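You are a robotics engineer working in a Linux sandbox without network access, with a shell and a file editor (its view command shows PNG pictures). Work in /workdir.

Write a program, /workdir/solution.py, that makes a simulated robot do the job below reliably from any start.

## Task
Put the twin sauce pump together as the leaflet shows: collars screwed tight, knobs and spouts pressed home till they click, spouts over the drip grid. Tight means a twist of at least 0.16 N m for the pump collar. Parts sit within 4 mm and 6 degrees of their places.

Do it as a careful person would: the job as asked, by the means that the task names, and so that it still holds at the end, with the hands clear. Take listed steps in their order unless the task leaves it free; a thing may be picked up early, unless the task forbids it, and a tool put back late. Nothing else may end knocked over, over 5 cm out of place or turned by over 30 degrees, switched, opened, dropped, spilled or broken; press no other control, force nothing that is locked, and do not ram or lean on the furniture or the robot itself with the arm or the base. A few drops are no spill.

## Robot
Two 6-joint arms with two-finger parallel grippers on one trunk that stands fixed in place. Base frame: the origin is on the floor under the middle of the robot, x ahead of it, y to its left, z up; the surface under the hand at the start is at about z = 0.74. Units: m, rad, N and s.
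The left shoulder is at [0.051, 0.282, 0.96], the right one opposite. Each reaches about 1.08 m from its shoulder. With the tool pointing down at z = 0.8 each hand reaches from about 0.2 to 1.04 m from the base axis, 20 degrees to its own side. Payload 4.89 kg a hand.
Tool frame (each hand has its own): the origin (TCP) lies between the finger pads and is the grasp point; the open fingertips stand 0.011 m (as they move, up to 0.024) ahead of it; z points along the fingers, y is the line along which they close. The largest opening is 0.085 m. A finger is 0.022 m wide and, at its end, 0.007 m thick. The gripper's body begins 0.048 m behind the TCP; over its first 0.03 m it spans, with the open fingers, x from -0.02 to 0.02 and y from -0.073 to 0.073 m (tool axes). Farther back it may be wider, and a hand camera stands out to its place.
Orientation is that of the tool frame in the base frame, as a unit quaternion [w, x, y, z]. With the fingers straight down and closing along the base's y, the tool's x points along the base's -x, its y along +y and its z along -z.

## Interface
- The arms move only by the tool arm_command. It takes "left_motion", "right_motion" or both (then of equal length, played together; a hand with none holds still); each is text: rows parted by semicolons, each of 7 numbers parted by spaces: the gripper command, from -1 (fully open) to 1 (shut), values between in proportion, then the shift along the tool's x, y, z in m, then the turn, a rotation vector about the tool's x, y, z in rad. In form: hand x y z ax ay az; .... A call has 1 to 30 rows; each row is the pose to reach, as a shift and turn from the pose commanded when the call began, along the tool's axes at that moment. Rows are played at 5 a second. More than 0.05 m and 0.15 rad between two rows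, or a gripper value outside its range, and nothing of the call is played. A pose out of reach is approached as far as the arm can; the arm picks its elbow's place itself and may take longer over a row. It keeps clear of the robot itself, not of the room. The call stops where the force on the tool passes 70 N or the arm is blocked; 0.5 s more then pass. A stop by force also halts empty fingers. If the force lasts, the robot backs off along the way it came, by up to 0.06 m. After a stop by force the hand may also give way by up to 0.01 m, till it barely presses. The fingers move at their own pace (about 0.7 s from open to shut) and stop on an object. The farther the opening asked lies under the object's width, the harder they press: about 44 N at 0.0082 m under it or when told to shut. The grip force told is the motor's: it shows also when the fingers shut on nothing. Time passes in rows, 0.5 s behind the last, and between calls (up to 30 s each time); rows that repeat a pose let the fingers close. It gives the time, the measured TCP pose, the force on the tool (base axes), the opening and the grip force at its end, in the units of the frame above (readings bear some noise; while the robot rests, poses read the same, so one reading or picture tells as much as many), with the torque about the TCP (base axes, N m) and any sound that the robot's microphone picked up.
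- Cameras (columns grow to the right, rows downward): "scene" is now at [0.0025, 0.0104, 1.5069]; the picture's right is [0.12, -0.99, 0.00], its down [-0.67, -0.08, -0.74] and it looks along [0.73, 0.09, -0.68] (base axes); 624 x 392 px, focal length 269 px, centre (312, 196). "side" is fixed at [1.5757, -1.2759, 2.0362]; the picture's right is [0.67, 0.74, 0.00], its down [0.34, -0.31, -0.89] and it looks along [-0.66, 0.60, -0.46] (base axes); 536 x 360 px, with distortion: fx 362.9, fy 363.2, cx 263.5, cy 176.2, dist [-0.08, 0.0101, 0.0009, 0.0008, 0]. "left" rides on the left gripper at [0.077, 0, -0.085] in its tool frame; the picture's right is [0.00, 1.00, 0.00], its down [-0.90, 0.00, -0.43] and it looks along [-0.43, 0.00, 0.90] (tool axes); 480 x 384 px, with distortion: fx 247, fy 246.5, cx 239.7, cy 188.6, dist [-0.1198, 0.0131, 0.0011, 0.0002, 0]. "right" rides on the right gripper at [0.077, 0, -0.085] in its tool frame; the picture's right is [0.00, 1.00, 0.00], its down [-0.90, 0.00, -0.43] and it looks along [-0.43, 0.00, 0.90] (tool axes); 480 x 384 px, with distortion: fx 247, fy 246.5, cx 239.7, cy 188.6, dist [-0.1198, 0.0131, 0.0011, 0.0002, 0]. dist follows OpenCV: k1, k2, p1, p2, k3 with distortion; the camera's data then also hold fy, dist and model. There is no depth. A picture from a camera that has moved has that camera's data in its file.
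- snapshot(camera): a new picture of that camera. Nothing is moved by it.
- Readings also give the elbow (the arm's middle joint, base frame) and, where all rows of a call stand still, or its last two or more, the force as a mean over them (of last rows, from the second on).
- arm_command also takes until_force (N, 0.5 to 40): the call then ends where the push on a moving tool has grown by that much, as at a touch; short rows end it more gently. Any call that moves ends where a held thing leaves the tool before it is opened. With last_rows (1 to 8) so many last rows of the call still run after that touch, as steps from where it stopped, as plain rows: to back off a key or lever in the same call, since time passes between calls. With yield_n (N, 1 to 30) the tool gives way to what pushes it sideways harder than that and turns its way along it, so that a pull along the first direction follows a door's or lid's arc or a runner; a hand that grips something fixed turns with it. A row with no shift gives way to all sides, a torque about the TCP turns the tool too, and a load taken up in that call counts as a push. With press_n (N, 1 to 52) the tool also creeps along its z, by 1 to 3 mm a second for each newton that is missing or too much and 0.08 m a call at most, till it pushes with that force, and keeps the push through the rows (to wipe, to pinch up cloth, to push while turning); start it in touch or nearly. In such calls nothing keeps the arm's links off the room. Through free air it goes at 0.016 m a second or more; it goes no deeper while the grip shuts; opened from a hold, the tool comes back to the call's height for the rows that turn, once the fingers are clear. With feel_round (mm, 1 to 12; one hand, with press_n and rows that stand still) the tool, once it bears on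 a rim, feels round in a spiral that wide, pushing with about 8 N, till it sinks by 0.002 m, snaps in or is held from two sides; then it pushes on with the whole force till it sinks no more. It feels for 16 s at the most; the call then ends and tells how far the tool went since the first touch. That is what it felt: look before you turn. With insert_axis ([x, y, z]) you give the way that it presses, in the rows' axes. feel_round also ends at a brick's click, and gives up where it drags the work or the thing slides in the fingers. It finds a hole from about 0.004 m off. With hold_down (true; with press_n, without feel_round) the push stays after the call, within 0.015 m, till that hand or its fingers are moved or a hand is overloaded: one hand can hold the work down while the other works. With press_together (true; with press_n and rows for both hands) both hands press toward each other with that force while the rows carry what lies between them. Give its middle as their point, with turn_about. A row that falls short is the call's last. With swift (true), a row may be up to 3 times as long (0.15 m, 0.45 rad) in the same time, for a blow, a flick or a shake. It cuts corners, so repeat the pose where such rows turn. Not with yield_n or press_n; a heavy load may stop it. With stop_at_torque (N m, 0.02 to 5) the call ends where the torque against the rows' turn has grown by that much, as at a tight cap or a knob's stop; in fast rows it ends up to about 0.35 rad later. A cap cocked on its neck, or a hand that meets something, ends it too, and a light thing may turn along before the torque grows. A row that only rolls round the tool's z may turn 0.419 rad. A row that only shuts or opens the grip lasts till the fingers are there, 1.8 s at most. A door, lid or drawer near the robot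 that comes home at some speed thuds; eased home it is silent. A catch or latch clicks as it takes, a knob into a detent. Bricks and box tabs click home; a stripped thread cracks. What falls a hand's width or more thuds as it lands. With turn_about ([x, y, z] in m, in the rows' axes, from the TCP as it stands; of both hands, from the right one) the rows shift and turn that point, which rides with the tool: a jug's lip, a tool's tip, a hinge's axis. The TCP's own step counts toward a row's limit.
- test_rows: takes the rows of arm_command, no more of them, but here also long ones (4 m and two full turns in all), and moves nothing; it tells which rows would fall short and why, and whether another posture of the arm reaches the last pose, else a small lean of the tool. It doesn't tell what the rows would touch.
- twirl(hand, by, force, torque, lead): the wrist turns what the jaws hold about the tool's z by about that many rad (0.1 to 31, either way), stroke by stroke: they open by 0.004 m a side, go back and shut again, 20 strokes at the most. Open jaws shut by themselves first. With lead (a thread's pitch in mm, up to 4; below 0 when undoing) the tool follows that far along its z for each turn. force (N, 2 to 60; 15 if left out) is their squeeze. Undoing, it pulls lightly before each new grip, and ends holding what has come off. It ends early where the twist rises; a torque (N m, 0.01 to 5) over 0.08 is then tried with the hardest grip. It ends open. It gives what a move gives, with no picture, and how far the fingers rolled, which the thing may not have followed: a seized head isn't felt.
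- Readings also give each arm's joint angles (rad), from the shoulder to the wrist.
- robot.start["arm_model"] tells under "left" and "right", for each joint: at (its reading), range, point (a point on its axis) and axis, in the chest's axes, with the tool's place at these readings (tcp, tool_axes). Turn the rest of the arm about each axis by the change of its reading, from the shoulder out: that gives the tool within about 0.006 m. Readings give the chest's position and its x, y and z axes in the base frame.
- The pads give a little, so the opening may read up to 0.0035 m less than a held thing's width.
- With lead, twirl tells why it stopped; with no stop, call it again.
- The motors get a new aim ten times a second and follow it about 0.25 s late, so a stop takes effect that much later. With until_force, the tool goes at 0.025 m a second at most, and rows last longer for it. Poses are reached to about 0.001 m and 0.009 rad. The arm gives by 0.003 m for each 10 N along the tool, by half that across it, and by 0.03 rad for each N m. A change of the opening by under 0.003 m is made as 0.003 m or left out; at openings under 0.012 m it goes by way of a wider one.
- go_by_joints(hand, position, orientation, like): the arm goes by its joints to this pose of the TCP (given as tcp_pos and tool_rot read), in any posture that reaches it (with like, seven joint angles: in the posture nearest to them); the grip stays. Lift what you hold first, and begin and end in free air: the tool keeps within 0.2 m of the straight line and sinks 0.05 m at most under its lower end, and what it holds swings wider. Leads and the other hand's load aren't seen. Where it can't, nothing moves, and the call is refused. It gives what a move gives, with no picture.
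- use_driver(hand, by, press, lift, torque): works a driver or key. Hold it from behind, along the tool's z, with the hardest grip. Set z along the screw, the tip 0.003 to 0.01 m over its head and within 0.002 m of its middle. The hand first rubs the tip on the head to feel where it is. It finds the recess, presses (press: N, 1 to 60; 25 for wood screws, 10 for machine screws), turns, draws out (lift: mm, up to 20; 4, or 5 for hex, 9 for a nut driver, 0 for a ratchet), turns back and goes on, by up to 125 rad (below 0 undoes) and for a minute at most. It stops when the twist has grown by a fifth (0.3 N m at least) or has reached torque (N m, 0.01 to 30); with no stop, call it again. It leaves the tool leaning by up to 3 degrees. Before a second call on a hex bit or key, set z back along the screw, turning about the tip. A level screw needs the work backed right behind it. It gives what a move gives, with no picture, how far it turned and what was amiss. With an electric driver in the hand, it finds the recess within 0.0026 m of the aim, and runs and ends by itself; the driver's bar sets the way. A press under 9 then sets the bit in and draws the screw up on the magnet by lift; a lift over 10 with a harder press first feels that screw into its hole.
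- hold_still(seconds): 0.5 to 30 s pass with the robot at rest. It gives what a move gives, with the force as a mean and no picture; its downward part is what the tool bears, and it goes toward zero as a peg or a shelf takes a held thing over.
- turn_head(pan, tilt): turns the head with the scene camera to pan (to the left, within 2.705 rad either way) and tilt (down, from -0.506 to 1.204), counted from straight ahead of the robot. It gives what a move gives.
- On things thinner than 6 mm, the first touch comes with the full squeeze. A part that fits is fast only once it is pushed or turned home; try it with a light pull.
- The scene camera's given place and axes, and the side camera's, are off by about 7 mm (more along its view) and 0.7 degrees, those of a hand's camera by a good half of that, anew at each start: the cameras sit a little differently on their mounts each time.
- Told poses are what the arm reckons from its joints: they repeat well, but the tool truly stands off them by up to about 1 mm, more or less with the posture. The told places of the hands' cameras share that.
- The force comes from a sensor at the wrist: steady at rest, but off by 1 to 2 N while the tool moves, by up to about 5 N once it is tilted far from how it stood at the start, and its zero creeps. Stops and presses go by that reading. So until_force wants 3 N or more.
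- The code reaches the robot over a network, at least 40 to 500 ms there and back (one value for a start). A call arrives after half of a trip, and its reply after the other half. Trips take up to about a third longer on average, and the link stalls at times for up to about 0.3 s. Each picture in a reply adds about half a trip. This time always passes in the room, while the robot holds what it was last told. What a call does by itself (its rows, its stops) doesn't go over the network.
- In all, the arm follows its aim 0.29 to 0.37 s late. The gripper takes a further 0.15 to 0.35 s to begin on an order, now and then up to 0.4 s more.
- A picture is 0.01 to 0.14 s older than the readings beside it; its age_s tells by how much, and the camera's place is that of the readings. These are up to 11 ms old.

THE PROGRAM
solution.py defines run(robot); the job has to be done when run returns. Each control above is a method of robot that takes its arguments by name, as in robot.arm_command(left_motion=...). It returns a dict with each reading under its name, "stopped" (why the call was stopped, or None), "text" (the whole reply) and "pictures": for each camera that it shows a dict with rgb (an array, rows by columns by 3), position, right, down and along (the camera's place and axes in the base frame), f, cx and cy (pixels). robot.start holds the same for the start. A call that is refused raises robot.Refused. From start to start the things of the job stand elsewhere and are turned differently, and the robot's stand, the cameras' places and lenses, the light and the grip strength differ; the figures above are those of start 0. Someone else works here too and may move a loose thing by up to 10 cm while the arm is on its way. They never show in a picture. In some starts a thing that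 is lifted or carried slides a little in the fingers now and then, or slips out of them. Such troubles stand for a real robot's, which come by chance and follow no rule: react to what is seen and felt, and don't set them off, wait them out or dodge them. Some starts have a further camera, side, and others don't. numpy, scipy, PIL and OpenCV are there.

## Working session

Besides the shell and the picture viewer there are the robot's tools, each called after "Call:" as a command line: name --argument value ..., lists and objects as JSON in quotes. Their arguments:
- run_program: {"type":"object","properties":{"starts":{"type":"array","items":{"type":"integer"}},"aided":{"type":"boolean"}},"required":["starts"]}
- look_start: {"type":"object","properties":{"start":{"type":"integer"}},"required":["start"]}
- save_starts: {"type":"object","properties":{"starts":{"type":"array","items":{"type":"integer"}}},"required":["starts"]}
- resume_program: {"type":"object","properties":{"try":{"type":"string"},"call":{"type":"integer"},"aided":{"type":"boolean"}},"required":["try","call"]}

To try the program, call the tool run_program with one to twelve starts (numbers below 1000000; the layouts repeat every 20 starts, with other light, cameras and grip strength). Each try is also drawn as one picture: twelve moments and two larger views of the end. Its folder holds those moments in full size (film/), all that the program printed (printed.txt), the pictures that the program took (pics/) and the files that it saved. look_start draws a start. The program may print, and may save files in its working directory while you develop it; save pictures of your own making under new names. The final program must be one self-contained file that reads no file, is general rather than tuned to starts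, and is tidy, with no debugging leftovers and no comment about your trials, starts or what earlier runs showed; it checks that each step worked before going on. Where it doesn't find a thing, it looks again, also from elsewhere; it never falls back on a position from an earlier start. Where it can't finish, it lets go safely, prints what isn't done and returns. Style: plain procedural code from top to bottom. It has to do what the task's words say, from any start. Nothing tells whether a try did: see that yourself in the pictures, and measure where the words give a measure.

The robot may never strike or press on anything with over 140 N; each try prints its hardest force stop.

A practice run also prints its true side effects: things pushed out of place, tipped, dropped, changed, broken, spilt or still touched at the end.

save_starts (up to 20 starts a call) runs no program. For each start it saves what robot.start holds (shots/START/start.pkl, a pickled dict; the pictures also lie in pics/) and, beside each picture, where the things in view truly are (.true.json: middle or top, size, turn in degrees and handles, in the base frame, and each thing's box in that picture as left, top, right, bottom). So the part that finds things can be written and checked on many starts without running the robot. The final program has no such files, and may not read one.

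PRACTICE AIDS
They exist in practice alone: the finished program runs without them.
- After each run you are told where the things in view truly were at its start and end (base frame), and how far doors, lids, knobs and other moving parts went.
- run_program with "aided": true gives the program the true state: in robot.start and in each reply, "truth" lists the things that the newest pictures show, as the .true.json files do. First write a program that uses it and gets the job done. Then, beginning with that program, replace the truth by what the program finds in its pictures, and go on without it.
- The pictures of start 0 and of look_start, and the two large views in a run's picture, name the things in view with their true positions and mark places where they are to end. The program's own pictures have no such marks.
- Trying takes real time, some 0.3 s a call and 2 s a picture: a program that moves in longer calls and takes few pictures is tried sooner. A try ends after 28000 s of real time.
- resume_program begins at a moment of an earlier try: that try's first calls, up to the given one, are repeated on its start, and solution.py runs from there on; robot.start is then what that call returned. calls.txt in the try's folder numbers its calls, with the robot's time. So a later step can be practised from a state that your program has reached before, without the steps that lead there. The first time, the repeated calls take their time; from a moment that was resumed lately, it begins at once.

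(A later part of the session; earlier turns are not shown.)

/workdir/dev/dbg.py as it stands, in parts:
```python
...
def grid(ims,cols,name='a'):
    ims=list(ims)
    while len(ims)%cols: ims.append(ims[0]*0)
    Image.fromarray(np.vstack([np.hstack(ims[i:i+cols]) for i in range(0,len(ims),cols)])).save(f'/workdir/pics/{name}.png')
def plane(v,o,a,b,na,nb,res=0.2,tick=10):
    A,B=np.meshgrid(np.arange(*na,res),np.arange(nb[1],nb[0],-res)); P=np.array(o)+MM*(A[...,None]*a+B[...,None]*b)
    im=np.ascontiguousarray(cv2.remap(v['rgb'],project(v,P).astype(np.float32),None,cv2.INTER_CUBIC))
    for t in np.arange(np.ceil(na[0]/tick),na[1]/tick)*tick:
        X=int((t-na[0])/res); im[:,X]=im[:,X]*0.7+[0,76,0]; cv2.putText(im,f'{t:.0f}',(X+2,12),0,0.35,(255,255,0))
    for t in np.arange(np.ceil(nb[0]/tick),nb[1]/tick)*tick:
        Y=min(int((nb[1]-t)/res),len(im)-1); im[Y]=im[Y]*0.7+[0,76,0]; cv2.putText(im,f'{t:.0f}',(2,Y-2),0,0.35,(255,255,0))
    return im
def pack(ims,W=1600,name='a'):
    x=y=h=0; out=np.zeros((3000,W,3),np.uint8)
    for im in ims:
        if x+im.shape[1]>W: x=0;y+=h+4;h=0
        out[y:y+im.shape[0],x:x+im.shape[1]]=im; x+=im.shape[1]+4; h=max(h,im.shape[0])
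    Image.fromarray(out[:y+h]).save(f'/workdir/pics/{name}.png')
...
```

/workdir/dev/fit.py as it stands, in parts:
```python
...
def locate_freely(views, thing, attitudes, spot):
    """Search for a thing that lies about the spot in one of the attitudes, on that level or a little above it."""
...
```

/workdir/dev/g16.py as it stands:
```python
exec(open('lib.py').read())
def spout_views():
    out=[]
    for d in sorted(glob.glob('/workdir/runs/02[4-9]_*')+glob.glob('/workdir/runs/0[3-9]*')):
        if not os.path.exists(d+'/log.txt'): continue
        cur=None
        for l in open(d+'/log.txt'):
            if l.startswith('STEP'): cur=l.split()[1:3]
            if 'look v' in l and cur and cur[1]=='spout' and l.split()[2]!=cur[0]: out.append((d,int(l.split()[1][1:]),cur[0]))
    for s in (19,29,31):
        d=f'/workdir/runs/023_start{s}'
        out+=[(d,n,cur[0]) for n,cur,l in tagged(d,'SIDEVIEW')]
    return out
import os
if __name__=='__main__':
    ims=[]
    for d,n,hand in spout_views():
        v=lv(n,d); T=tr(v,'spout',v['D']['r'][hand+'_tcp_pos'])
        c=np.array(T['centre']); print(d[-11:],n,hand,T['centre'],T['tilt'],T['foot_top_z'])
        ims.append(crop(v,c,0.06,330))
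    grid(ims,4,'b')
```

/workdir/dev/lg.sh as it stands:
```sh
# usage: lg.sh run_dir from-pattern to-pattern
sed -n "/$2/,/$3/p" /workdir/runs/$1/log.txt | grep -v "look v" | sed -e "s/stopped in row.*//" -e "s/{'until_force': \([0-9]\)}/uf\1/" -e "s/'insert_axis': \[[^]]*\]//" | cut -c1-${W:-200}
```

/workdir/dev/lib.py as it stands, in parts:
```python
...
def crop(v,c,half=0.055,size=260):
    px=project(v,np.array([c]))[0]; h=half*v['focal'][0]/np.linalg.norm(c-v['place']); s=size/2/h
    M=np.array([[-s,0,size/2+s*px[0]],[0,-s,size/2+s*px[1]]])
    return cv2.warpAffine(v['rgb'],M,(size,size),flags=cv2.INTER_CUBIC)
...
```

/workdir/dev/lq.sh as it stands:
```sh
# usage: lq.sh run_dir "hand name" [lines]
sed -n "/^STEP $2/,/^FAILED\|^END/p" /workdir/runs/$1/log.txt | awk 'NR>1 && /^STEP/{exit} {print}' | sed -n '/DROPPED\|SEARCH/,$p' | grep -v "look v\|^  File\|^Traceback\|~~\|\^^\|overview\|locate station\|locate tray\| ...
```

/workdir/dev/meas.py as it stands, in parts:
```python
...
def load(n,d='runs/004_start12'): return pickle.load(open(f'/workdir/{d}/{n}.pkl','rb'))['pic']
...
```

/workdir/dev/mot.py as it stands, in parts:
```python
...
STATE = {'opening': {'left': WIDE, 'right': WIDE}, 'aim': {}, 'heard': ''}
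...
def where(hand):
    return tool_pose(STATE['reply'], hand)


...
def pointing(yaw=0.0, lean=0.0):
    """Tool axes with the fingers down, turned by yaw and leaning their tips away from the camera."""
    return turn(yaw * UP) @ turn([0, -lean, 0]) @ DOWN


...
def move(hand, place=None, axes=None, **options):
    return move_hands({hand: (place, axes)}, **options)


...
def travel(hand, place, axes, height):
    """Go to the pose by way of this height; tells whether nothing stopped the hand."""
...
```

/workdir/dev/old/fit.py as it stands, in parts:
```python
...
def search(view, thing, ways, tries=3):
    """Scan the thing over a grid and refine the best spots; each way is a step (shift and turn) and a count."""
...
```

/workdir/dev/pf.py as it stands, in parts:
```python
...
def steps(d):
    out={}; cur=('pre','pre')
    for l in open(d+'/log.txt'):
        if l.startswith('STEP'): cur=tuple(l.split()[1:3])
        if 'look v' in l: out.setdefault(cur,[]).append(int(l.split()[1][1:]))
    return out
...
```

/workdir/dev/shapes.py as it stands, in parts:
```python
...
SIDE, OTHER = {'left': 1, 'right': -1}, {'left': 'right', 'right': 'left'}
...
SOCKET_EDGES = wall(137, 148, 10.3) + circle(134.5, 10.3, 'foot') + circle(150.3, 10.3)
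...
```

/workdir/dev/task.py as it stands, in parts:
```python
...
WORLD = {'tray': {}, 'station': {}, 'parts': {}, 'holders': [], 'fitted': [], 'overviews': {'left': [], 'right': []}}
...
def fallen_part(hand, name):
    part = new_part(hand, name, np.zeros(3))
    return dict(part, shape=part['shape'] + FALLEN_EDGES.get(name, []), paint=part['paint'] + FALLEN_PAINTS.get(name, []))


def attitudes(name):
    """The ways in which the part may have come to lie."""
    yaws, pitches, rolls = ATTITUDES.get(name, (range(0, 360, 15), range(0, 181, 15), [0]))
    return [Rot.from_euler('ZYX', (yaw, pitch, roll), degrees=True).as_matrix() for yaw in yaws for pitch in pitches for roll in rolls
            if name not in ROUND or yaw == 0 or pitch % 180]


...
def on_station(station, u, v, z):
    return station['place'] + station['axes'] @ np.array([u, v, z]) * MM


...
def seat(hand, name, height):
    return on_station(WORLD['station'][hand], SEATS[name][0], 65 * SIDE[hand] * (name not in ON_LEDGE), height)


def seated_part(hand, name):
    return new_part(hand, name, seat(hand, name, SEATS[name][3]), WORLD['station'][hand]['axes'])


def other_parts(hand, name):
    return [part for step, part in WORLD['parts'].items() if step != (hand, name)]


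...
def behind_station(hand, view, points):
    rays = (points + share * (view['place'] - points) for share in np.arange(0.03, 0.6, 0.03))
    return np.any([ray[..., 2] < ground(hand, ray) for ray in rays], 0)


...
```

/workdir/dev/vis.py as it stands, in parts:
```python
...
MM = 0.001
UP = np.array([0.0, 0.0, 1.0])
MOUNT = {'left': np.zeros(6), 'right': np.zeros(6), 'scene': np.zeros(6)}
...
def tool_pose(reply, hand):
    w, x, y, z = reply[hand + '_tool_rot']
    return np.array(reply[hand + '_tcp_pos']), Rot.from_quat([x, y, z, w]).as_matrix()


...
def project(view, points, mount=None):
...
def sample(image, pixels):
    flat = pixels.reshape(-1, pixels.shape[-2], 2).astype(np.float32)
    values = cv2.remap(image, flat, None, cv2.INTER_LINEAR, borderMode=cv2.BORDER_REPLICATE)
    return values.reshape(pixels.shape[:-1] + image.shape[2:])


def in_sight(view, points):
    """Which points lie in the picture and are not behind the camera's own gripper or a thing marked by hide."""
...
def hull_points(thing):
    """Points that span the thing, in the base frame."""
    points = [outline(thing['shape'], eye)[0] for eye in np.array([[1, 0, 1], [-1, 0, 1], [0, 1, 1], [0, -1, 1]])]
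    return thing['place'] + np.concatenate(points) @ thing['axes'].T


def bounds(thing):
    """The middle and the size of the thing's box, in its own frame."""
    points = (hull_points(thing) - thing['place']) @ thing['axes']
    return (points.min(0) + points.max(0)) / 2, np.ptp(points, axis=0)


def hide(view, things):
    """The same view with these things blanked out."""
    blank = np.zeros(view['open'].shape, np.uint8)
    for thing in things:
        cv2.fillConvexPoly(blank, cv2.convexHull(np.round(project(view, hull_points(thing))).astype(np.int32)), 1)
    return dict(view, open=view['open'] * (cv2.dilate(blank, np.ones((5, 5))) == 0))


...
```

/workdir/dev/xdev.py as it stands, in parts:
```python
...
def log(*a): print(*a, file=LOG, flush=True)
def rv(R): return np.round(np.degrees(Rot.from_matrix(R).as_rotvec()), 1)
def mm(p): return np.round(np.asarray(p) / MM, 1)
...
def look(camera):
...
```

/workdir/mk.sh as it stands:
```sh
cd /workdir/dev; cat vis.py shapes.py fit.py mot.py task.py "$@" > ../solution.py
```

```bash
cd /workdir/dev; echo == cyl2; sh lq.sh 026_start2 "left cylinder" 22; echo == plunger3;  sh lq.sh 026_start3 "left plunger" 30; echo == sign3; sh lq.sh 026_start3 "left sign" 34; echo == spring5; sh lq.sh 026_start5 "left spring" 20
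```

```text
== cyl2
 DROPPED at [ 799.3 449.8 1007.6]
 SEATED left cylinder False
 SEARCH left cylinder True
 FREE [899.1 447.3 742. ] 4 mid [948.5 469.2 795.3] tilt 139 s 0.07 n 567 | true [0.905, -0.171, 0.788] yaw -87.0 tilt 0
 CHANGED [[950.4, 487.6, 742.0], [917.6, 46.3, 742.0], [1082.9, 445.6, 742.0]]
 CHANGED [[669.2, -3.9, 757.0], [674.2, 103.7, 757.0], [950.1, 487.5, 742.0]]
 FREE [950.4 487.6 742. ] 4 mid [954.8 489.3 775.5] tilt 78 s 0.23 n 727 | true [0.905, -0.171, 0.788] yaw -87.0 tilt 0
 FREE [917.6 46.3 742. ] 3 mid [896.1 71.1 771.6] tilt 96 s 0.13 n 589 | true [0.905, -0.171, 0.788] yaw -87.0 tilt 0
 FREE [1082.9 445.6 742. ] 4 mid [1057. 480.4 772. ] tilt 47 s 0.02 n 561 | true [0.905, -0.171, 0.788] yaw -87.0 tilt 0
 FREE [669.2 -3.9 757. ] 4 mid [665.1 15.8 774. ] tilt 88 s 0.28 n 572 | true [0.905, -0.171, 0.788] yaw -87.0 tilt 0
 FREE [674.2 103.7 757. ] 4 mid [666.7 84.7 791.5] tilt 113 s 0.24 n 589 | true [0.905, -0.171, 0.788] yaw -87.0 tilt 0
 locate cylinder 0.008 [665.7 60.9 772.1] [87.6 -2.5 0. ] s 0.36 m 0.42 n 116 | true [0.905, -0.171, 0.788] yaw -87.0 tilt 0
 locate cylinder 0.008 [673.7 59.1 772.1] [87.6 -2.5 0. ] s 0.32 m 0.42 n 114 | true [0.905, -0.171, 0.788] yaw -87.0 tilt 0
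 plan [667.3 10.4 762.8] yaw -1.59 lean 1.4 slant 0.29 merit -4.3
 281 left uf5 [661. 7.6 788.8] F [-0.6, 0.7, -0.1] o 0.0551 g 0.3 STOP 
 take None
 SEARCH left cylinder True
 FREE [6.639e+02 1.000e-01 7.570e+02] 4 mid [665.4 16.4 773.7] tilt 92 s 0.27 n 572 | true [0.905, -0.171, 0.788] yaw -87.0 tilt 0
 CHANGED [[950.3, 487.7, 742.0], [1080.2, 445.4, 742.0], [1083.8, -37.2, 742.0]]
 CHANGED [[669.1, -3.8, 757.0], [673.4, 102.9, 757.0], [950.1, 487.6, 742.0]]
 FREE [950.3 487.7 742. ] 4 mid [955.2 489.6 775. ] tilt 78 s 0.17 n 652 | true [0.905, -0.171, 0.788] yaw -87.0 tilt 0
 FREE [1080.2 445.4 742. ] 4 mid [1054.6 469.3 796.7] tilt 39 s 0.02 n 351 | true [0.905, -0.171, 0.788] yaw -87.0 tilt 0
== plunger3
 SEARCH left plunger True
 FREE [910.4 354.4 742. ] 4 mid [941.7 372.6 788.3] tilt 59 s 0.07 n 519 | true [0.788, 0.114, 0.873] yaw -91.0 tilt 10
 CHANGED [[801.6, 111.4, 874.5], [958.6, 374.4, 742.0], [924.3, 84.5, 742.0]]
 CHANGED [[674.9, 7.6, 757.0], [801.1, 111.6, 874.5], [800.1, -20.9, 874.5]]
 FREE [801.6 111.4 874.5] 4 mid [835.5 129. 886.6] tilt 109 s 0.18 n 525 | true [0.788, 0.114, 0.873] yaw -91.0 tilt 10
 FREE [958.6 374.4 742. ] 4 mid [947.4 399.3 778.1] tilt 63 s 0.07 n 522 | true [0.788, 0.114, 0.873] yaw -91.0 tilt 10
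 FREE [924.3 84.5 742. ] 3 mid [928.5 105.5 779.8] tilt 70 s 0.15 n 389 | true [0.788, 0.114, 0.873] yaw -91.0 tilt 10
 FREE [674.9 7.6 757. ] 4 mid [674.2 -36.6 748.6] tilt 100 s 0.24 n 518 | true [0.788, 0.114, 0.873] yaw -91.0 tilt 10
 FREE [800.1 -20.9 874.5] 4 mid [777.4 -13.3 913.7] tilt 158 s 0.20 n 485 | true [0.788, 0.114, 0.873] yaw -91.0 tilt 10
 locate plunger 0.008 [626.7 -34.1 757.1] [ 3.2 100.3 0. ] s 0.24 m 0.28 n 142 | true [0.788, 0.114, 0.873] yaw -91.0 tilt 10
 locate plunger 0.008 [627.2 -30.2 757.1] [ 3.2 100.3 0. ] s 0.17 m 0.25 n 142 | true [0.788, 0.114, 0.873] yaw -91.0 tilt 10
 plan [659.5 -35.2 739.1] yaw -0.03 lean 1.7 slant 0.05 merit -13.5
 441 left uf5 [661.1 -35.4 795. ] F [0.8, -0.3, 1.0] o 0.0301 g 0.0 STOP 
 take None
 SEARCH left plunger True
 FREE [671. -35.5 757. ] 4 mid [672. -42.8 754.4] tilt 89 s 0.22 n 472 | true [0.788, 0.114, 0.873] yaw -91.0 tilt 10
 CHANGED [[796.9, 110.0, 874.5], [962.0, 379.0, 742.0], [643.3, -27.4, 757.0]]
 CHANGED [[675.5, 10.1, 757.0], [799.1, 111.0, 874.5], [799.4, -21.6, 874.5]]
 FREE [796.9 110. 874.5] 4 mid [843.2 129.7 856.5] tilt 108 s 0.18 n 545 | true [0.788, 0.114, 0.873] yaw -91.0 tilt 10
 FREE [962. 379. 742.] 4 mid [943.3 414.1 787. ] tilt 140 s 0.09 n 565 | true [0.788, 0.114, 0.873] yaw -91.0 tilt 10
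 FREE [643.3 -27.4 757. ] 4 mid [671.1 -47.3 755.6] tilt 97 s 0.19 n 542 | true [0.788, 0.114, 0.873] yaw -91.0 tilt 10
 FREE [675.5 10.1 757. ] 4 mid [672. 4.8 749.3] tilt 91 s 0.25 n 469 | true [0.788, 0.114, 0.873] yaw -91.0 tilt 10
 FREE [799.4 -21.6 874.5] 4 mid [777.7 -14.5 911. ] tilt 157 s 0.20 n 488 | true [0.788, 0.114, 0.873] yaw -91.0 tilt 10
 locate plunger 0.008 [625.2 6.5 749.9] [ 3.2 90.7 0. ] s 0.26 m 0.26 n 142 | true [0.788, 0.114, 0.873] yaw -91.0 tilt 10
 plan [657. 5.4 737.7] yaw -0.04 lean 1.4 slant 0.18 merit -4.4
 532 left uf5 [661.9 5.3 817.4] F [0.2, 0.2, 0.4] o 0.0304 g 0.1 STOP 
 take None
 SEARCH left plunger True
 FREE [670.2 4.9 757. ] 4 mid [671.8 -13.9 749. ] tilt 103 s 0.22 n 519 | true [0.788, 0.114, 0.873] yaw -91.0 tilt 10
 CHANGED [[804.9, 110.7, 874.5], [702.5, 37.4, 757.0], [958.8, 374.5, 742.0]]
== sign3
 DROPPED at [831.4 131.5 953.3]
 locate sign 0.003 [828.2 119.7 874.3] [-0.1 -0.2 0. ] s 0.00 m 0.23 n 62 | true [0.831, 0.231, 0.775] yaw 90.0 tilt 113
 SEATED left sign False
 SEARCH left sign True
 FREE [749.4 270.8 742. ] 4 mid [749.6 275. 752.7] tilt 77 s 0.13 n 356 | true [0.831, 0.231, 0.775] yaw 90.0 tilt 113
 CHANGED [[841.8, 229.8, 742.0], [807.9, 199.8, 742.0], [909.2, 98.7, 742.0]]
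 CHANGED [[841.9, 229.9, 742.0], [900.8, -187.4, 742.0], [781.5, 12.8, 874.5]]
 FREE [841.8 229.8 742. ] 3 mid [831.3 228.9 780.4] tilt 24 s 0.32 n 267 | true [0.831, 0.231, 0.775] yaw 90.0 tilt 113
 FREE [807.9 199.8 742. ] 3 mid [831.2 230.1 776.6] tilt 66 s 0.36 n 267 | true [0.831, 0.231, 0.775] yaw 90.0 tilt 113
 FREE [909.2 98.7 742. ] 3 mid [882.7 111.3 741.5] tilt 93 s 0.04 n 267 | true [0.831, 0.231, 0.775] yaw 90.0 tilt 113
 1508 left {} [ 709.9 -194.1 945.4] F [1.1, 0.2, 0.6] o 0.0851 g 0.0 STOP 
 FREE [ 900.8 -187.4 742. ] 4 mid [ 938.6 -152.4 755.2] tilt 117 s 0.05 n 356 | true [0.75, -0.34, 0.765] yaw -90.0 tilt 0
 FREE [781.5 12.8 874.5] 4 mid [773.3 5.3 901. ] tilt 58 s 0.08 n 356 | true [0.831, 0.231, 0.775] yaw 90.0 tilt 113
 locate sign 0.008 [833. 268.7 768.1] [66.3 -0.3 -0.2] s 0.36 m 0.36 n 89 | true [0.831, 0.231, 0.775] yaw 90.0 tilt 113
 plan [831.2 225.6 765.9] yaw -1.57 lean 1.3 slant 0.14 merit 10.6
 take [23.8 0.1 18.6] o 0.004 [ -6.3 -6.5 -90.1]
 SETDOWN 1.3
 1541 left uf5 [729.9 53.7 904.7] F [-2.8, 1.2, 0.3] o 0.004 g 42.9 STOP 
 SEARCH left sign True
 FREE [741.9 52.7 874.5] 4 mid [743.8 52.8 894.9] tilt 0 s 0.48 n 356 | true [0.744, 0.053, 0.896] yaw -180.0 tilt 180
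 locate sign 0.008 [745.8 51.7 873.9] [ 0. 0. 90.7] s 0.58 m 0.58 n 62 | true [0.744, 0.053, 0.896] yaw -180.0 tilt 180
 plan [745.8 51.7 896.9] yaw 1.58 lean 0.0 slant 0.0 merit 7.6
 take [-0.5 -0. 44.5] o 0.05 [ 0. -0. 90.7]
 1569 left uf5 [830.1 121.3 936.4] F [0.3, 0.2, 0.8] o 0.05 g 46.5 STOP 
 foot [ 96.3 65.2 151.8]
 1570 left {'press_n': 8, 'feel_round': 4} [833.7 118.8 923.9] F [1.5, 1.0, 2.0] o 0.05 g 47.2 STOP 
 foot [101. 63.1 139.3]
 1571 left {} [833.7 118.8 923.8] F [0.7, 0.7, 0.6] o 0.0589 g 0.0 ['heard: thud']
 locate sign 0.003 [827.5 119.1 875. ] [-0.1 -0. 0. ] s 0.00 m 0.24 n 62 | true [0.881, 0.157, 0.742] yaw 143.0 tilt 90
 SEATED left sign False
 SEARCH left sign True
 FREE [745.8 50.9 874.5] 4 mid [759.4 14. 890.7] tilt 76 s 0.06 n 356 | true [0.881, 0.157, 0.742] yaw 143.0 tilt 90
 CHANGED [[873.2, 184.7, 742.0], [702.9, -0.4, 757.0], [909.6, -108.8, 742.0]]
 CHANGED [[901.8, -189.1, 742.0], [781.0, 14.5, 874.5], [812.3, -46.5, 874.5]]
== spring5
 DROPPED at [801.4 436.4 967.2]
 SEATED left spring False
 SEARCH left spring True
 FREE [830.1 435.3 742. ] 4 mid [798.1 471.9 756.2] tilt 51 s 0.21 n 378 | true [0.797, 0.471, 0.762] yaw -137.0 tilt 77
 CHANGED [[798.9, 472.1, 742.0], [919.8, 81.5, 742.0], [1079.4, -38.6, 742.0]]
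 CHANGED [[794.6, 109.1, 874.5], [670.5, 62.6, 757.0], [789.7, -18.6, 874.5]]
 FREE [798.9 472.1 742. ] 4 mid [797.3 470.2 759.9] tilt 69 s 0.27 n 441 | true [0.797, 0.471, 0.762] yaw -137.0 tilt 77
 FREE [919.8 81.5 742. ] 3 mid [896.7 98.4 750.7] tilt 106 s 0.12 n 258 | true [0.83, -0.17, 0.766] yaw -90.0 tilt 0
 FREE [1079.4 -38.6 742. ] 4 mid [1094.3 -69. 770.4] tilt 57 s 0.03 n 13 | true [0.83, -0.17, 0.766] yaw -90.0 tilt 0
 FREE [794.6 109.1 874.5] 4 mid [792. 110.2 882.2] tilt 82 s 0.19 n 419 | true [0.83, -0.17, 0.766] yaw -90.0 tilt 0
 FREE [670.5 62.6 757. ] 4 mid [670.3 79.3 785.6] tilt 91 s 0.40 n 399 | true [0.83, -0.17, 0.766] yaw -90.0 tilt 0
 FREE [789.7 -18.6 874.5] 4 mid [781.6 -22.1 898.1] tilt 51 s 0.21 n 378 | true [0.83, -0.17, 0.766] yaw -90.0 tilt 0
 locate spring 0.008 [692.4 85. 785.9] [ -3.3 -90.8 -0. ] s 0.26 m 0.39 n 116 | true [0.83, -0.17, 0.766] yaw -90.0 tilt 0
 locate spring 0.008 [692.5 85.2 785.9] [ -3.3 -90.8 -0. ] s 0.27 m 0.34 n 107 | true [0.83, -0.17, 0.766] yaw -90.0 tilt 0
 plan [671.4 77.3 778.2] yaw -0.04 lean -1.5 slant 0.28 merit -14.3
 572 left uf5 [669.7 83.4 804.9] F [0.0, -0.3, 1.4] o 0.0464 g 0.4 STOP 
 take None
 SEARCH left spring True
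 FREE [662.5 79.6 757. ] 4 mid [674.8 102.6 771.2] tilt 74 s 0.39 n 439 | true [0.83, -0.17, 0.766] yaw -90.0 tilt 0
 locate spring 0.008 [694.4 101.7 777.3] [ -4. -105.5 -0. ] s 0.32 m 0.44 n 114 | true [0.83, -0.17, 0.766] yaw -90.0 tilt 0
```

```bash
cd /workdir/dev; for c in "0 left pan" "4 left spout" "5 left ball" "4 left spring"; do set -- $c; echo "== $c"; W=170 sh lg.sh 026_start$1 "STEP $2 $3" "SEARCH" | head -8| tr -s ' '; done; echo; W=170 sh lg.sh 026_start3 "STEP right plunger" "SEARCH" | head -22 | tr -s ' '
```

```text
== 0 left pan
STEP left pan call 61 t 120.5
 overview
 locate pan 0.008 [684. 353.7 743.8] [ 0. 0. -0.1] s 0.43 m 0.43 n 179 | true [0.685, 0.355, 0.754] yaw -90.0 tilt 0 z [0.744, 0.764]
 69 left uf5 [679.2 451.6 812.5] F [-0.3, 0.7, 0.1] o 0.0209 g 0.1 
 locate pan 0.008 [681.7 346.2 743.8] [0. 0. 0.] s 0.25 m 0.33 n 118 | true [0.682, 0.324, 0.754] yaw -90.0 tilt 0 z [0.744, 0.764]
 take None
 SEARCH left pan False
== 4 left spout
STEP left spout call 1033 t 2039.2
 overview
 locate spout 0.008 [929. 267.9 744. ] [ 0. 0. -2.8] s 0.29 m 0.29 n 91 | true [0.892, 0.269, 0.785] yaw -90.0 tilt 1 z [0.743, 0.827]
 take None
 SEARCH left spout False
== 5 left ball
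STEP left ball call 285 t 600.5
 overview
 locate ball 0.008 [752.4 347.9 744. ] [0. 0. 0.1] s 0.37 m 0.37 n 40 | true [0.751, 0.349, 0.753] yaw -89.0 tilt 0 z [0.744, 0.763]
 take None
 SEARCH left ball False
== 4 left spring
STEP left spring call 478 t 902.0
 overview
 locate spring 0.008 [828. 434.1 744. ] [ 0. 0. -0.1] s 0.00 m 0.00 n 72 | true [0.912, 0.421, 0.766] yaw -91.0 tilt 0 z [0.744, 0.789]
 take None
 SEARCH left spring False

STEP right plunger call 1097 t 2122.1
 overview
 locate plunger 0.008 [ 910. -255.3 744.1] [0. 0. 0.4] s 0.46 m 0.46 n 130 | true [0.91, -0.255, 0.791] yaw -90.0 tilt 0 z [0.744, 0.839]
 1106 right uf5 [ 909.8 -255.7 840.6] F [0.1, -0.8, 0.4] o 0.0304 g 0.1 
 take [-0.2 0.1 96.5] o 0.0121 [-0. -0. 0.4]
 locate station 0.004 [749.9 47.1 741. ] [ 0. 0. -0.1] s 0.16 m 0.16 n 480 | true [0.76, 0.102, 0.821] yaw -77.0 tilt 3 z [0.739, 0.903]
 PUTBACK
 1116 right uf5 [ 910.4 -255.3 840.8] F [-0.2, -0.1, -0.1] o 0.0121 g 46.7 
goal [737. 49.7 740. ]
 locate station 0.15 [768. 99.8 741. ] [0. 0. 9.3] s 0.29 m 0.30 n 475 | true [0.76, 0.102, 0.821] yaw -77.0 tilt 3 z [0.739, 0.903]
 locate station 0.008 [762.7 104.2 742.6] [ 0. 0. 11.1] s 0.33 m 0.33 n 505 | true [0.76, 0.102, 0.821] yaw -77.0 tilt 3 z [0.739, 0.903]
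 locate station 0.15 [764.3 101.5 742.8] [0. 0. 9.1] s 0.34 m 0.34 n 134 | true [0.76, 0.102, 0.821] yaw -77.0 tilt 3 z [0.739, 0.903]
 locate station 0.008 [761.1 105.3 744.9] [ 0. 0. 10.9] s 0.36 m 0.36 n 419 | true [0.76, 0.102, 0.821] yaw -77.0 tilt 3 z [0.739, 0.903]
 1132 left uf6 [735.9 169.5 908.7] F [-0.5, -0.5, 5.4] o 0.0425 g 0.9 
 1132 right uf6 [760.9 35. 907.9] F [-0.9, -0.6, 0.2] o 0.0419 g 0.0 
 locate station 0.15 [733.9 55.6 740. ] [0. 0. 0.5] s 0.37 m 0.37 n 500 | true [0.733, 0.056, 0.815] yaw -90.0 tilt 0 z [0.74, 0.891]
 locate station 0.008 [734.2 55.4 739.4] [0. 0. 0.4] s 0.42 m 0.42 n 505 | true [0.733, 0.056, 0.815] yaw -90.0 tilt 0 z [0.74, 0.891]
 locate station 0.15 [733.4 55.9 740. ] [0. 0. 0.4] s 0.41 m 0.41 n 502 | true [0.733, 0.056, 0.815] yaw -90.0 tilt 0 z [0.74, 0.891]
 locate station 0.008 [733.3 55.8 740.3] [0. 0. 0.3] s 0.50 m 0.50 n 506 | true [0.733, 0.056, 0.815] yaw -90.0 tilt 0 z [0.74, 0.891]
 locate plunger 0.003 [786.7 -12.2 852.8] [0.1 0. 0.3] s 0.06 m 0.06 n 62 | true [0.781, 0.119, 0.873] yaw -94.0 tilt 5 z [0.824, 0.922]
 SEATED right plunger False
 SEARCH right plunger True
```

```bash
cd /workdir/dev; nproc; cat > g21.py <<'E'
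__name__='x'
exec(open('g16.py').read())
ims=[]
for d,n in (('/workdir/runs/024_start27',127),('/workdir/runs/024_start19',121)):
    v=lv(n,d); hand=OTHER[v['camera']]; tcp,A=tool_pose(v['D']['r'],hand)
    ims.append(plane(v,tcp,A[:,0],-A[:,2],(-90,130),(-30,130),0.35,20))
v=lv(127,'/workdir/runs/024_start27'); ims.append(up(v))
d='/workdir/runs/026_start0'
L=open(d+'/log.txt').read().split('\n'); i=[k for k,l in enumerate(L) if l.strip().startswith('427 right')][0]
n=[int(l.split()[1][1:]) for l in L[:i] if 'look v' in l][-1]
ims.append(up(lv(n,d)))
pack(ims,1300,'b')
E
python g21.py
```

```text
2
```

View /workdir/pics/b.png

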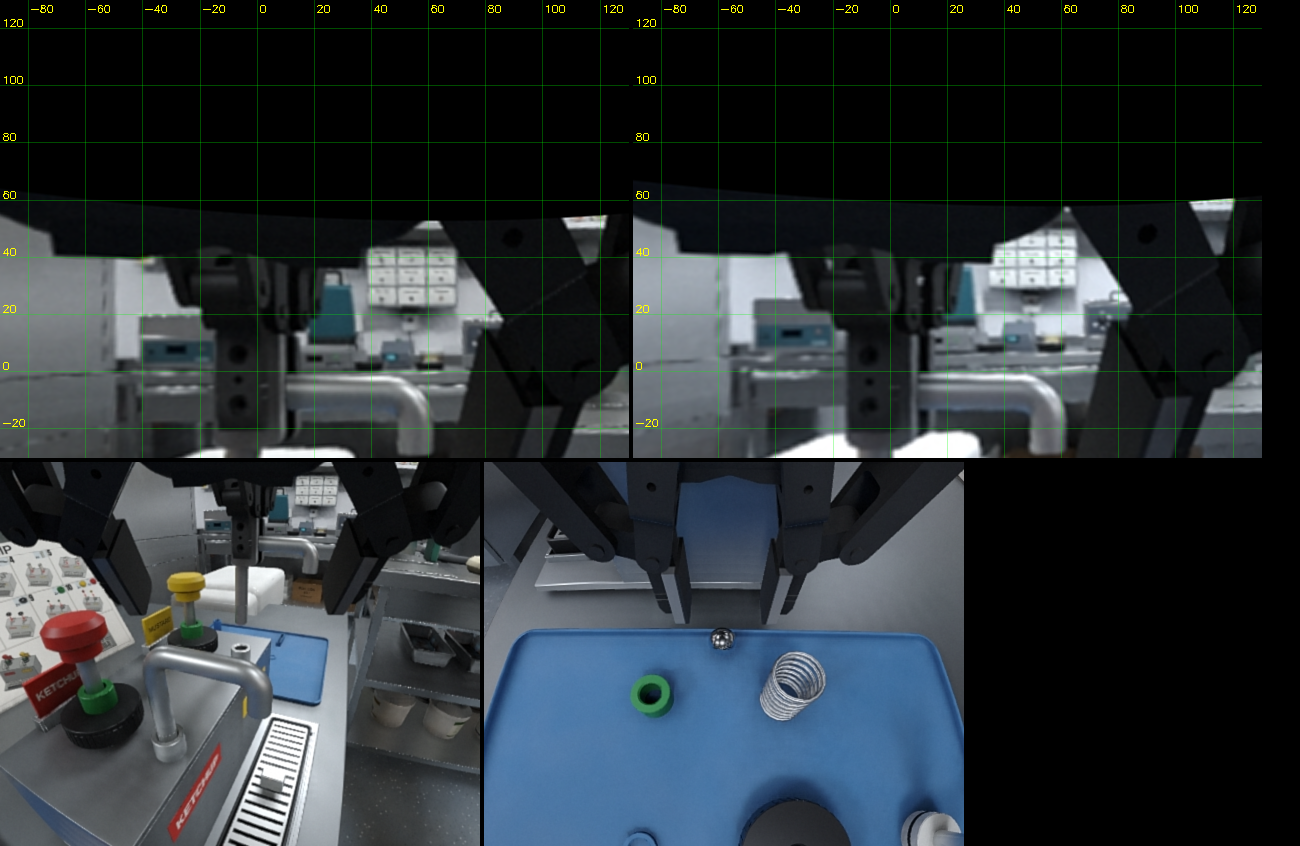

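```bash
cd /workdir/dev; cat > xprobe.py <<'E'

def run(robot):
    S = pickle.load(open('/workdir/runs/026_start0/state_left_pan.pk', 'rb'))
    STATE.update(robot=robot, reply=robot.start, **S['state']); WORLD.update(S['world']); MOUNT.update(S['mount'])
    st = WORLD['station']['right']; hand = 'right'
    print(mm(st['place']), rv(st['axes']))
    for yaw, opening, gaps in ((1.57, 0.02, (25, 35, 42, 48, 54, 60, 66)), (0, 0.037, (45, 55, 62, 70)), (0.78, 0.037, (50, 60))):
        STATE['opening'][hand] = opening
        for gap in gaps:
            top = on_station(st, 50, -130 - gap, 0)
            travel(hand, np.r_[top[:2], 0.92], pointing(yaw), 0.92)
            r = move(hand, np.r_[top[:2], 0.845 if gap > 30 else 0.86], stride=0.005, until_force=4)
            if not r['stopped']: r = move(hand, np.r_[top[:2], 0.772], stride=0.005, until_force=4)
            print(yaw, gap, bool(r['stopped']), 'back', round(874.5 - where(hand)[0][2] / MM, 1))
            move(hand, np.r_[top[:2], 0.92])
    move(hand, np.array([0.6, -0.25, 1.1]), pointing(1.57)); move('left', np.array([0.6, 0.15, 1.25]), pointing(-1.57, 0.9)); look('left')
    move(hand, None, pointing(0)); look('left')
E
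cd ..; sh mk.sh xdev.py xprobe.py; grep "^STEP left pan" runs/026_start0/log.txt
```

```text
STEP left pan call 61 t 120.5
```

Call:
resume_program --try "026_start0" --call 61

```text
start 0: the program ran to its end; ended at 268 s after 56 calls; force stops 0; side effects: none; picture: runs/027_start0/film.png
truly, at the start (base frame, m): sauce pump station middle [0.957, 0.061, 0.815], turned -90.0 degrees; pump cylinder middle [0.91, 0.44, 0.788], turned -90.0 degrees; valve ball middle [0.75, 0.355, 0.753], turned -90.0 degrees; pump spring middle [0.83, 0.44, 0.766], turned -90.0 degrees; pump plunger middle [0.91, 0.355, 0.791], turned -90.0 degrees; portion ring middle [0.75, 0.44, 0.751], turned -90.0 degrees; ketchup sign middle [0.75, 0.27, 0.765], turned -90.0 degrees; pump cylinder middle [0.91, -0.17, 0.788], turned -90.0 degrees; valve ball middle [0.75, -0.255, 0.753], turned -90.0 degrees; pump spring middle [0.83, -0.17, 0.766], turned -90.0 degrees; pump plunger middle [0.91, -0.255, 0.791], turned -90.0 degrees; portion ring middle [0.75, -0.17, 0.751], turned -90.0 degrees; mustard sign middle [0.75, -0.34, 0.765], turned -90.0 degrees; drip pan middle [0.685, 0.355, 0.754], turned -90.0 degrees; drip grid middle [0.685, -0.255, 0.76], turned -90.0 degrees; pump collar middle [0.83, 0.355, 0.752], turned -90.0 degrees
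truly, at the end (base frame, m): sauce pump station middle [0.74, 0.049, 0.815], turned -90.0 degrees; pump cylinder middle [0.91, 0.44, 0.788], turned -90.0 degrees; valve ball middle [0.75, 0.355, 0.753], turned -90.0 degrees; pump spring middle [0.83, 0.44, 0.766], turned -90.0 degrees; pump plunger middle [0.91, 0.355, 0.791], turned -90.0 degrees; portion ring middle [0.75, 0.44, 0.751], turned -90.0 degrees; ketchup sign middle [0.75, 0.27, 0.765], turned -90.0 degrees; pump cylinder middle [0.91, -0.17, 0.788], turned -90.0 degrees; valve ball middle [0.75, -0.255, 0.753], turned -90.0 degrees; pump spring middle [0.78, -0.211, 0.766], turned -86.0 degrees; pump plunger middle [0.91, -0.255, 0.791], turned -90.0 degrees; portion ring middle [0.75, -0.17, 0.751], turned -90.0 degrees; mustard sign middle [0.75, -0.34, 0.765], turned -90.0 degrees; drip pan middle [0.685, 0.355, 0.754], turned -90.0 degrees; drip grid middle [0.685, -0.255, 0.76], turned -90.0 degrees; pump collar middle [0.83, 0.355, 0.752], turned -90.0 degrees
[739.4  48.9 739.3] [0.  0.  0.1]
1.57 25 True back 83.6
1.57 35 True back 83.8
1.57 42 True back 84.1
1.57 48 True back 83.8
1.57 54 False back 102.4
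1.57 60 False back 102.5
1.57 66 False back 102.4
0 45 True back 22.6
0 55 True back 44.0
0 62 True back 61.9
0 70 False back 102.5
0.78 50 True back 54.8
0.78 60 False back 102.2
```

```bash
cd /workdir/dev; cat > g22.py <<'E'
exec(open('lib.py').read())
def searches(d):
    """first searches of each step: list of dict(hand,name,before,first,now,free=[(spot,views,line)])"""
    out=[]; looks=[]; first={}; S=None
    for l in open(d+'/log.txt'):
        if l.startswith('STEP'): hand,name=l.split()[1:3]; before=None; S=None; count=0
        elif 'look v' in l: looks.append(int(l.split()[1][1:]))
        elif l.startswith('  overview'):
            if before is None: before=looks[-1]; first.setdefault(hand,before)
            elif S is not None: S['now']=looks[-1]
        elif l.startswith('  SEARCH'):
            count+=1; S=dict(d=d,hand=hand,name=name,before=before,first=first[hand],now=None,free=[],count=count); out.append(S)
        elif l.startswith('    FREE') and S is not None:
            S['free'].append(dict(spot=np.array(re.search(r'spot \[(.*?)\]',l).group(1).split(),float)*MM,views=looks[-4:],line=l.strip()))
    return out
def round_views(S,f):
    vs=[lv(n,S['d']) for n in f['views']]; WORLD.update(vs[0]['D']['world']); hand,name=S['hand'],S['name']
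    known = other_parts(hand, name) + [seated_part(*step) for step in WORLD['fitted'] if step[1] == name]
    known += [dict(shape=SOCKET_EDGES, place=seat(own, 'spout', 0), axes=np.eye(3)) for own in SIDE if name == 'ball']
    free=[v for v in vs if not behind_station(hand,v,f['spot']+0.01*UP)]
    return [hide(v,known) for v in free or vs]
if __name__=='__main__':
    k=int(sys.argv[1]); all_=[S for d in sorted(glob.glob('/workdir/runs/026_*')) for S in searches(d) if S['count']==1 and S['now']]
    print(len(all_),sum(len(S['free']) for S in all_),flush=True)
    mine=all_[k::2]
    for S in mine:
        for f in S['free']:
            t=locate_freely(round_views(S,f),fallen_part(S['hand'],S['name']),attitudes(S['name']),f['spot'])
            f['fit']={q:t[q] for q in ('place','axes','score','count','match')}
        pickle.dump(mine,open(f'free{k}.pk','wb'))
E
export OMP_NUM_THREADS=1 OPENBLAS_NUM_THREADS=1; (python g22.py 0 > f0.txt 2>&1 &) ; (python g22.py 1 > f1.txt 2>&1 &) ; sleep 20; cat f0.txt
cat > g23.py <<'E'
__name__='x'
exec(open('g22.py').read())
ims=[]
for S in searches('/workdir/runs/026_start3')+searches('/workdir/runs/026_start4'):
    if S['name']!='sign': continue
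    for f in S['free']:
        s=float(re.search(r' s (\S+)',f['line']).group(1))
        if s>0.3 and len(ims)<20:
            mid=np.array(re.search(r'mid \[(.*?)\]',f['line']).group(1).split(),float)*MM
            print(S['d'][-6:],S['hand'],S['count'],f['line'][30:170])
            ims+=[crop(lv(n,S['d']),mid,0.04,190) for n in f['views']]
grid(ims,8,'b')
E
python g23.py
```

```text
20 112
start3 left 1 2. ] 3 mid [831.3 228.9 780.4] tilt 24 s 0.32 n 267 | true [0.831, 0.231, 0.775] yaw 90.0 tilt 113 z [0.744, 0.806]
start3 left 1 2. ] 3 mid [831.2 230.1 776.6] tilt 66 s 0.36 n 267 | true [0.831, 0.231, 0.775] yaw 90.0 tilt 113 z [0.744, 0.806]
start3 left 2 4.5] 4 mid [743.8  52.8 894.9] tilt 0 s 0.48 n 356 | true [0.744, 0.053, 0.896] yaw -180.0 tilt 180 z [0.875, 0.917]
start3 left 3 2. ] 2 mid [881.4 156.7 741.8] tilt 87 s 0.52 n 178 | true [0.881, 0.157, 0.742] yaw 143.0 tilt 90 z [0.74, 0.744]
start3 left 4 2. ] 2 mid [881.4 156.7 741.1] tilt 88 s 0.52 n 178 | true [0.881, 0.157, 0.742] yaw 143.0 tilt 90 z [0.74, 0.744]
```

View /workdir/pics/b.png

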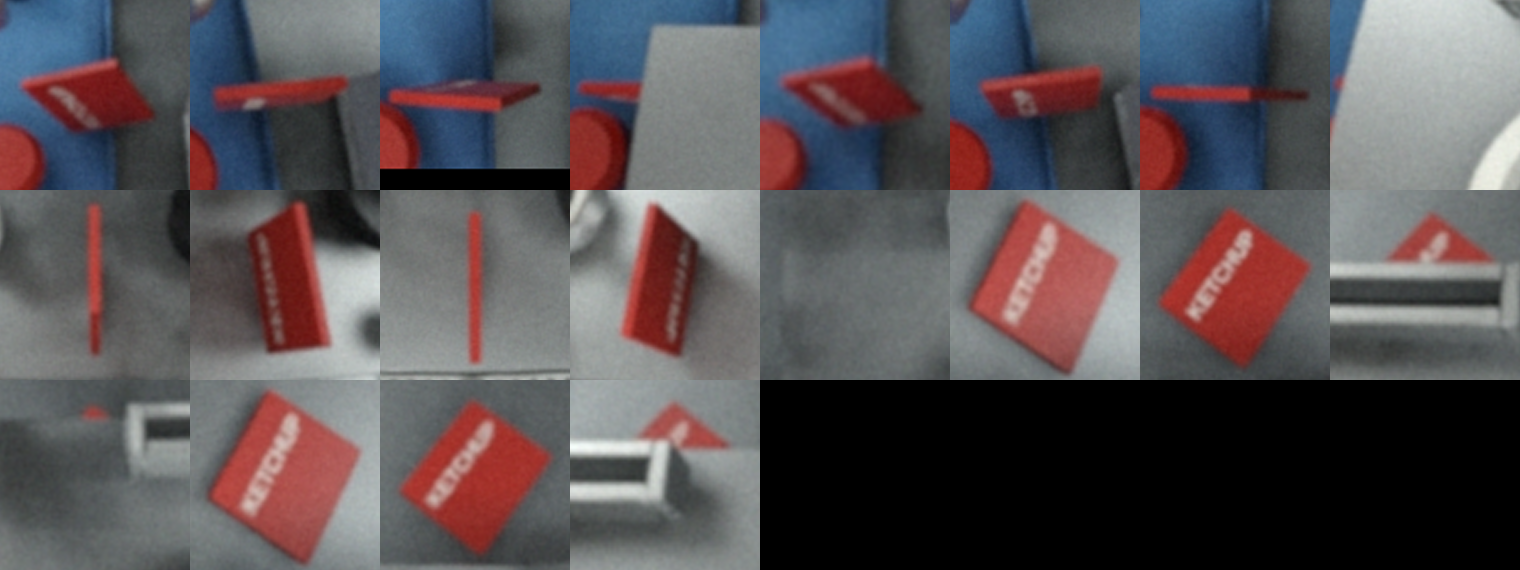

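```bash
cd /workdir/dev; cat > g24.py <<'E'
import glob,re,collections
tot=collections.Counter(); rows=collections.defaultdict(list)
for d in sorted(glob.glob('/workdir/runs/02[0-9]_*')):
    try: L=open(d+'/log.txt').read().split('\n')
    except Exception: continue
    if d.split('/')[-1][:3] in ('021','022','027'): continue
    name=None
    for i,l in enumerate(L):
        if l.startswith('STEP'): name=l.split()[2]; tot[name]+=1; dropped=False
        if 'DROPPED' in l: dropped=True
        if 'feel_round' in l and name:
            f=lambda s:re.search(r'\[(.*)\]',s).group(1).split() if 'foot' in s else None
            rows[name].append((d[-11:].split('/')[-1],'D' if dropped else '',f(L[i-1]),f(L[i+1])))
for n in tot:
    print(n,tot[n],len(rows[n]))
    for r in rows[n][:9]: print('    ',*r)
E
python g24.py | cut -c1-110; cat > g25.py <<'E'
__name__='x'
exec(open('g22.py').read())
S=[S for S in searches('/workdir/runs/026_start3') if S['name']=='sign' and S['hand']=='left' and S['count']==3][0]
f=[f for f in S['free'] if ' s 0.52' in f['line']][0]
vs=round_views(S,f); t=locate_freely(vs,fallen_part('left','sign'),attitudes('sign'),f['spot'])
ims=[plane(v,t['place']+0.002*UP,t['axes'][:,1],t['axes'][:,2],(-35,35),(-10,52),0.2,5) for v in vs]
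v=lv(steps('/workdir/runs/026_start0')['right','sign'][1],'/workdir/runs/026_start0'); t=v['D']['world']['parts']['right','sign']
ims.append(plane(v,t['place']-0.002*t['axes'][:,0],-t['axes'][:,1],t['axes'][:,2],(-35,35),(-10,52),0.2,5))
pack(ims,1500,'b')
E
python g25.py
```

```text
pan 30 0
grid 28 8
     020_start21  ['-68.', '0.', '33.3'] ['-69.4', '2.8', '17.3']
     020_start22  ['-68.1', '0.5', '34.2'] ['-69.3', '1.9', '18.5']
     020_start24  ['-67.9', '-0.1', '33.7'] ['-66.2', '0.3', '17.6']
     020_start8  ['-68.', '0.8', '34.8'] ['-66.2', '0.9', '18.4']
     023_start29  ['-67.6', '0.1', '33.4'] ['-66.9', '-0.4', '17.6']
     025_start3  ['-67.9', '-0.1', '33.9'] ['-67.8', '-0.2', '18.1']
     025_start5  ['-67.9', '0.3', '34.2'] ['-65.2', '0.1', '17.7']
     026_start3  ['-68.4', '-0.2', '33.1'] ['-68.2', '-2.2', '17.3']
cylinder 58 0
ball 56 0
spring 51 3
     025_start4  ['50.1', '-65.2', '150.6'] ['51.9', '-66.4', '145.1']
     025_start4  ['51.8', '-65.4', '145.4'] ['56.', '-66.1', '125.2']
     026_start1 D ['49.5', '64.2', '146.7'] ['46.5', '62.8', '126.2']
plunger 47 0
collar 45 1
     020_start8  ['50.8', '65.2', '193.8'] ['50.6', '64.6', '145.8']
ring 42 0
knob 42 3
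     026_start3 D ['50.7', '-65.5', '212.6'] ['51.8', '-68.8', '204.7']
     026_start3 D ['49.5', '-65.1', '212.4'] ['48.4', '-67.5', '205.2']
     026_start3 D ['50.6', '-66.', '211.7'] ['50.3', '-71.4', '203.3']
sign 58 13
     020_start20  ['95.9', '64.5', '145.7'] ['95.', '65.2', '134.6']
     020_start20  ['96.4', '-64.7', '145.6'] ['95.5', '-65.2', '133.9']
     020_start24  ['95.8', '65.4', '145.7'] ['95.5', '64.7', '134.8']
     020_start8  ['96.8', '65.1', '146.3'] ['98.', '63.5', '133.8']
     023_start29  ['95.7', '64.6', '146.1'] ['95.3', '65.6', '134.9']
     023_start31  ['96.2', '64.9', '145.6'] ['96.1', '64.7', '134.6']
     023_start31  ['96.1', '-65.1', '145.7'] ['95.6', '-65.7', '134.7']
     025_start1 D ['96.4', '64.6', '145.7'] ['95.9', '64.6', '134.6']
     025_start3 D ['95.5', '65.2', '146.5'] ['93.2', '64.7', '134.4']
spout 56 24
     020_start14  ['-8.2', '-65.', '148.'] ['-5.7', '-65.5', '134.1']
     020_start19  ['-7.7', '65.3', '150.5'] ['-7.6', '65.4', '149.6']
     020_start19  ['-7.8', '64.9', '149.6'] ['-1.9', '66.4', '148.7']
     020_start19  ['-7.8', '65.2', '148.6'] ['-1.7', '66.9', '147.7']
     020_start20  ['-7.9', '64.7', '149.8'] ['-12.3', '65.4', '135.3']
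     020_start21  ['-8.1', '-64.9', '146.9'] ['-6.2', '-64.6', '133.7']
     020_start22  ['-8.6', '65.2', '148.8'] ['-7.8', '66.6', '135.']
     020_start22  ['-8.5', '-65.1', '146.9'] ['-5.3', '-65.6', '133.9']
     020_start23  ['-8.8', '65.2', '148.8'] ['-7.1', '65.3', '135.2']
back 27 0
```

View /workdir/pics/b.png

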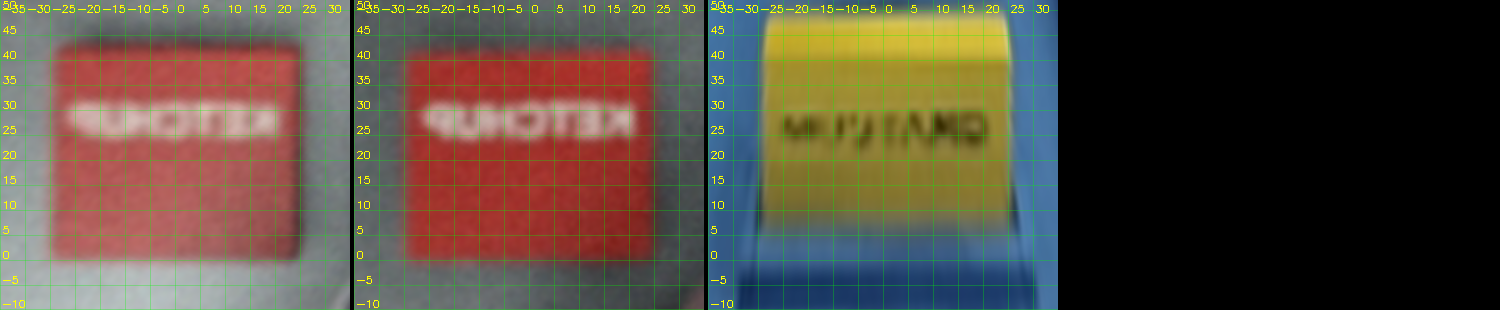

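```bash
cd /workdir/dev; cat > g26.py <<'E'
__name__='x'
exec(open('g22.py').read())
def change_at(before, now, points):
    old, new = (np.log(view['image'] + 15) for view in (before, now))
    new = sample(new - np.median(new - old, axis=(0, 1)), project(now, points))
    low, high = (sample(spread(old, np.ones((3, 3))), project(before, points)) for spread in (cv2.erode, cv2.dilate))
    return np.clip(np.maximum(new - high, low - new).max(-1) / 0.15 - 0.5, 0, 1)
for S in pickle.load(open('free0.pk','rb'))+pickle.load(open('free1.pk','rb')):
    if 'fit' not in S['free'][-1]: continue
    hand,name=S['hand'],S['name']
    b,n,f0=lv(S['before'],S['d']),lv(S['now'],S['d']),lv(S['first'],S['d']); WORLD.update(n['D']['world'])
    out=[]
    for f in S['free']:
        t=dict(fallen_part(hand,name),**f['fit']); mid=t['place']+t['axes']@bounds(t)[0]
        P=hull_points(t); vis=in_sight(n,P)&~behind_station(hand,n,P+0.01*UP)
        m=re.search(r'true \[(.*?)\]',f['line']); T=np.array(m.group(1).split(','),float) if m else None
        ok=T is not None and np.linalg.norm(T-mid)<0.012
        c=change_at(b,n,P[None])[0]
        out.append(f"{'*' if ok else ' '}{t['score']:.2f}/{c[vis].mean() if vis.sum()>5 else -1:.2f}")
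    print(S['d'][-1],hand[0],name.ljust(8),' '.join(out))
E
while pgrep -f "g22.py" >/dev/null; do sleep 10; done; python g26.py
```

```text
Still running in the background as job /tmp/bash_jobs.1000/d945e77ea4f0 (pid 8474).
```

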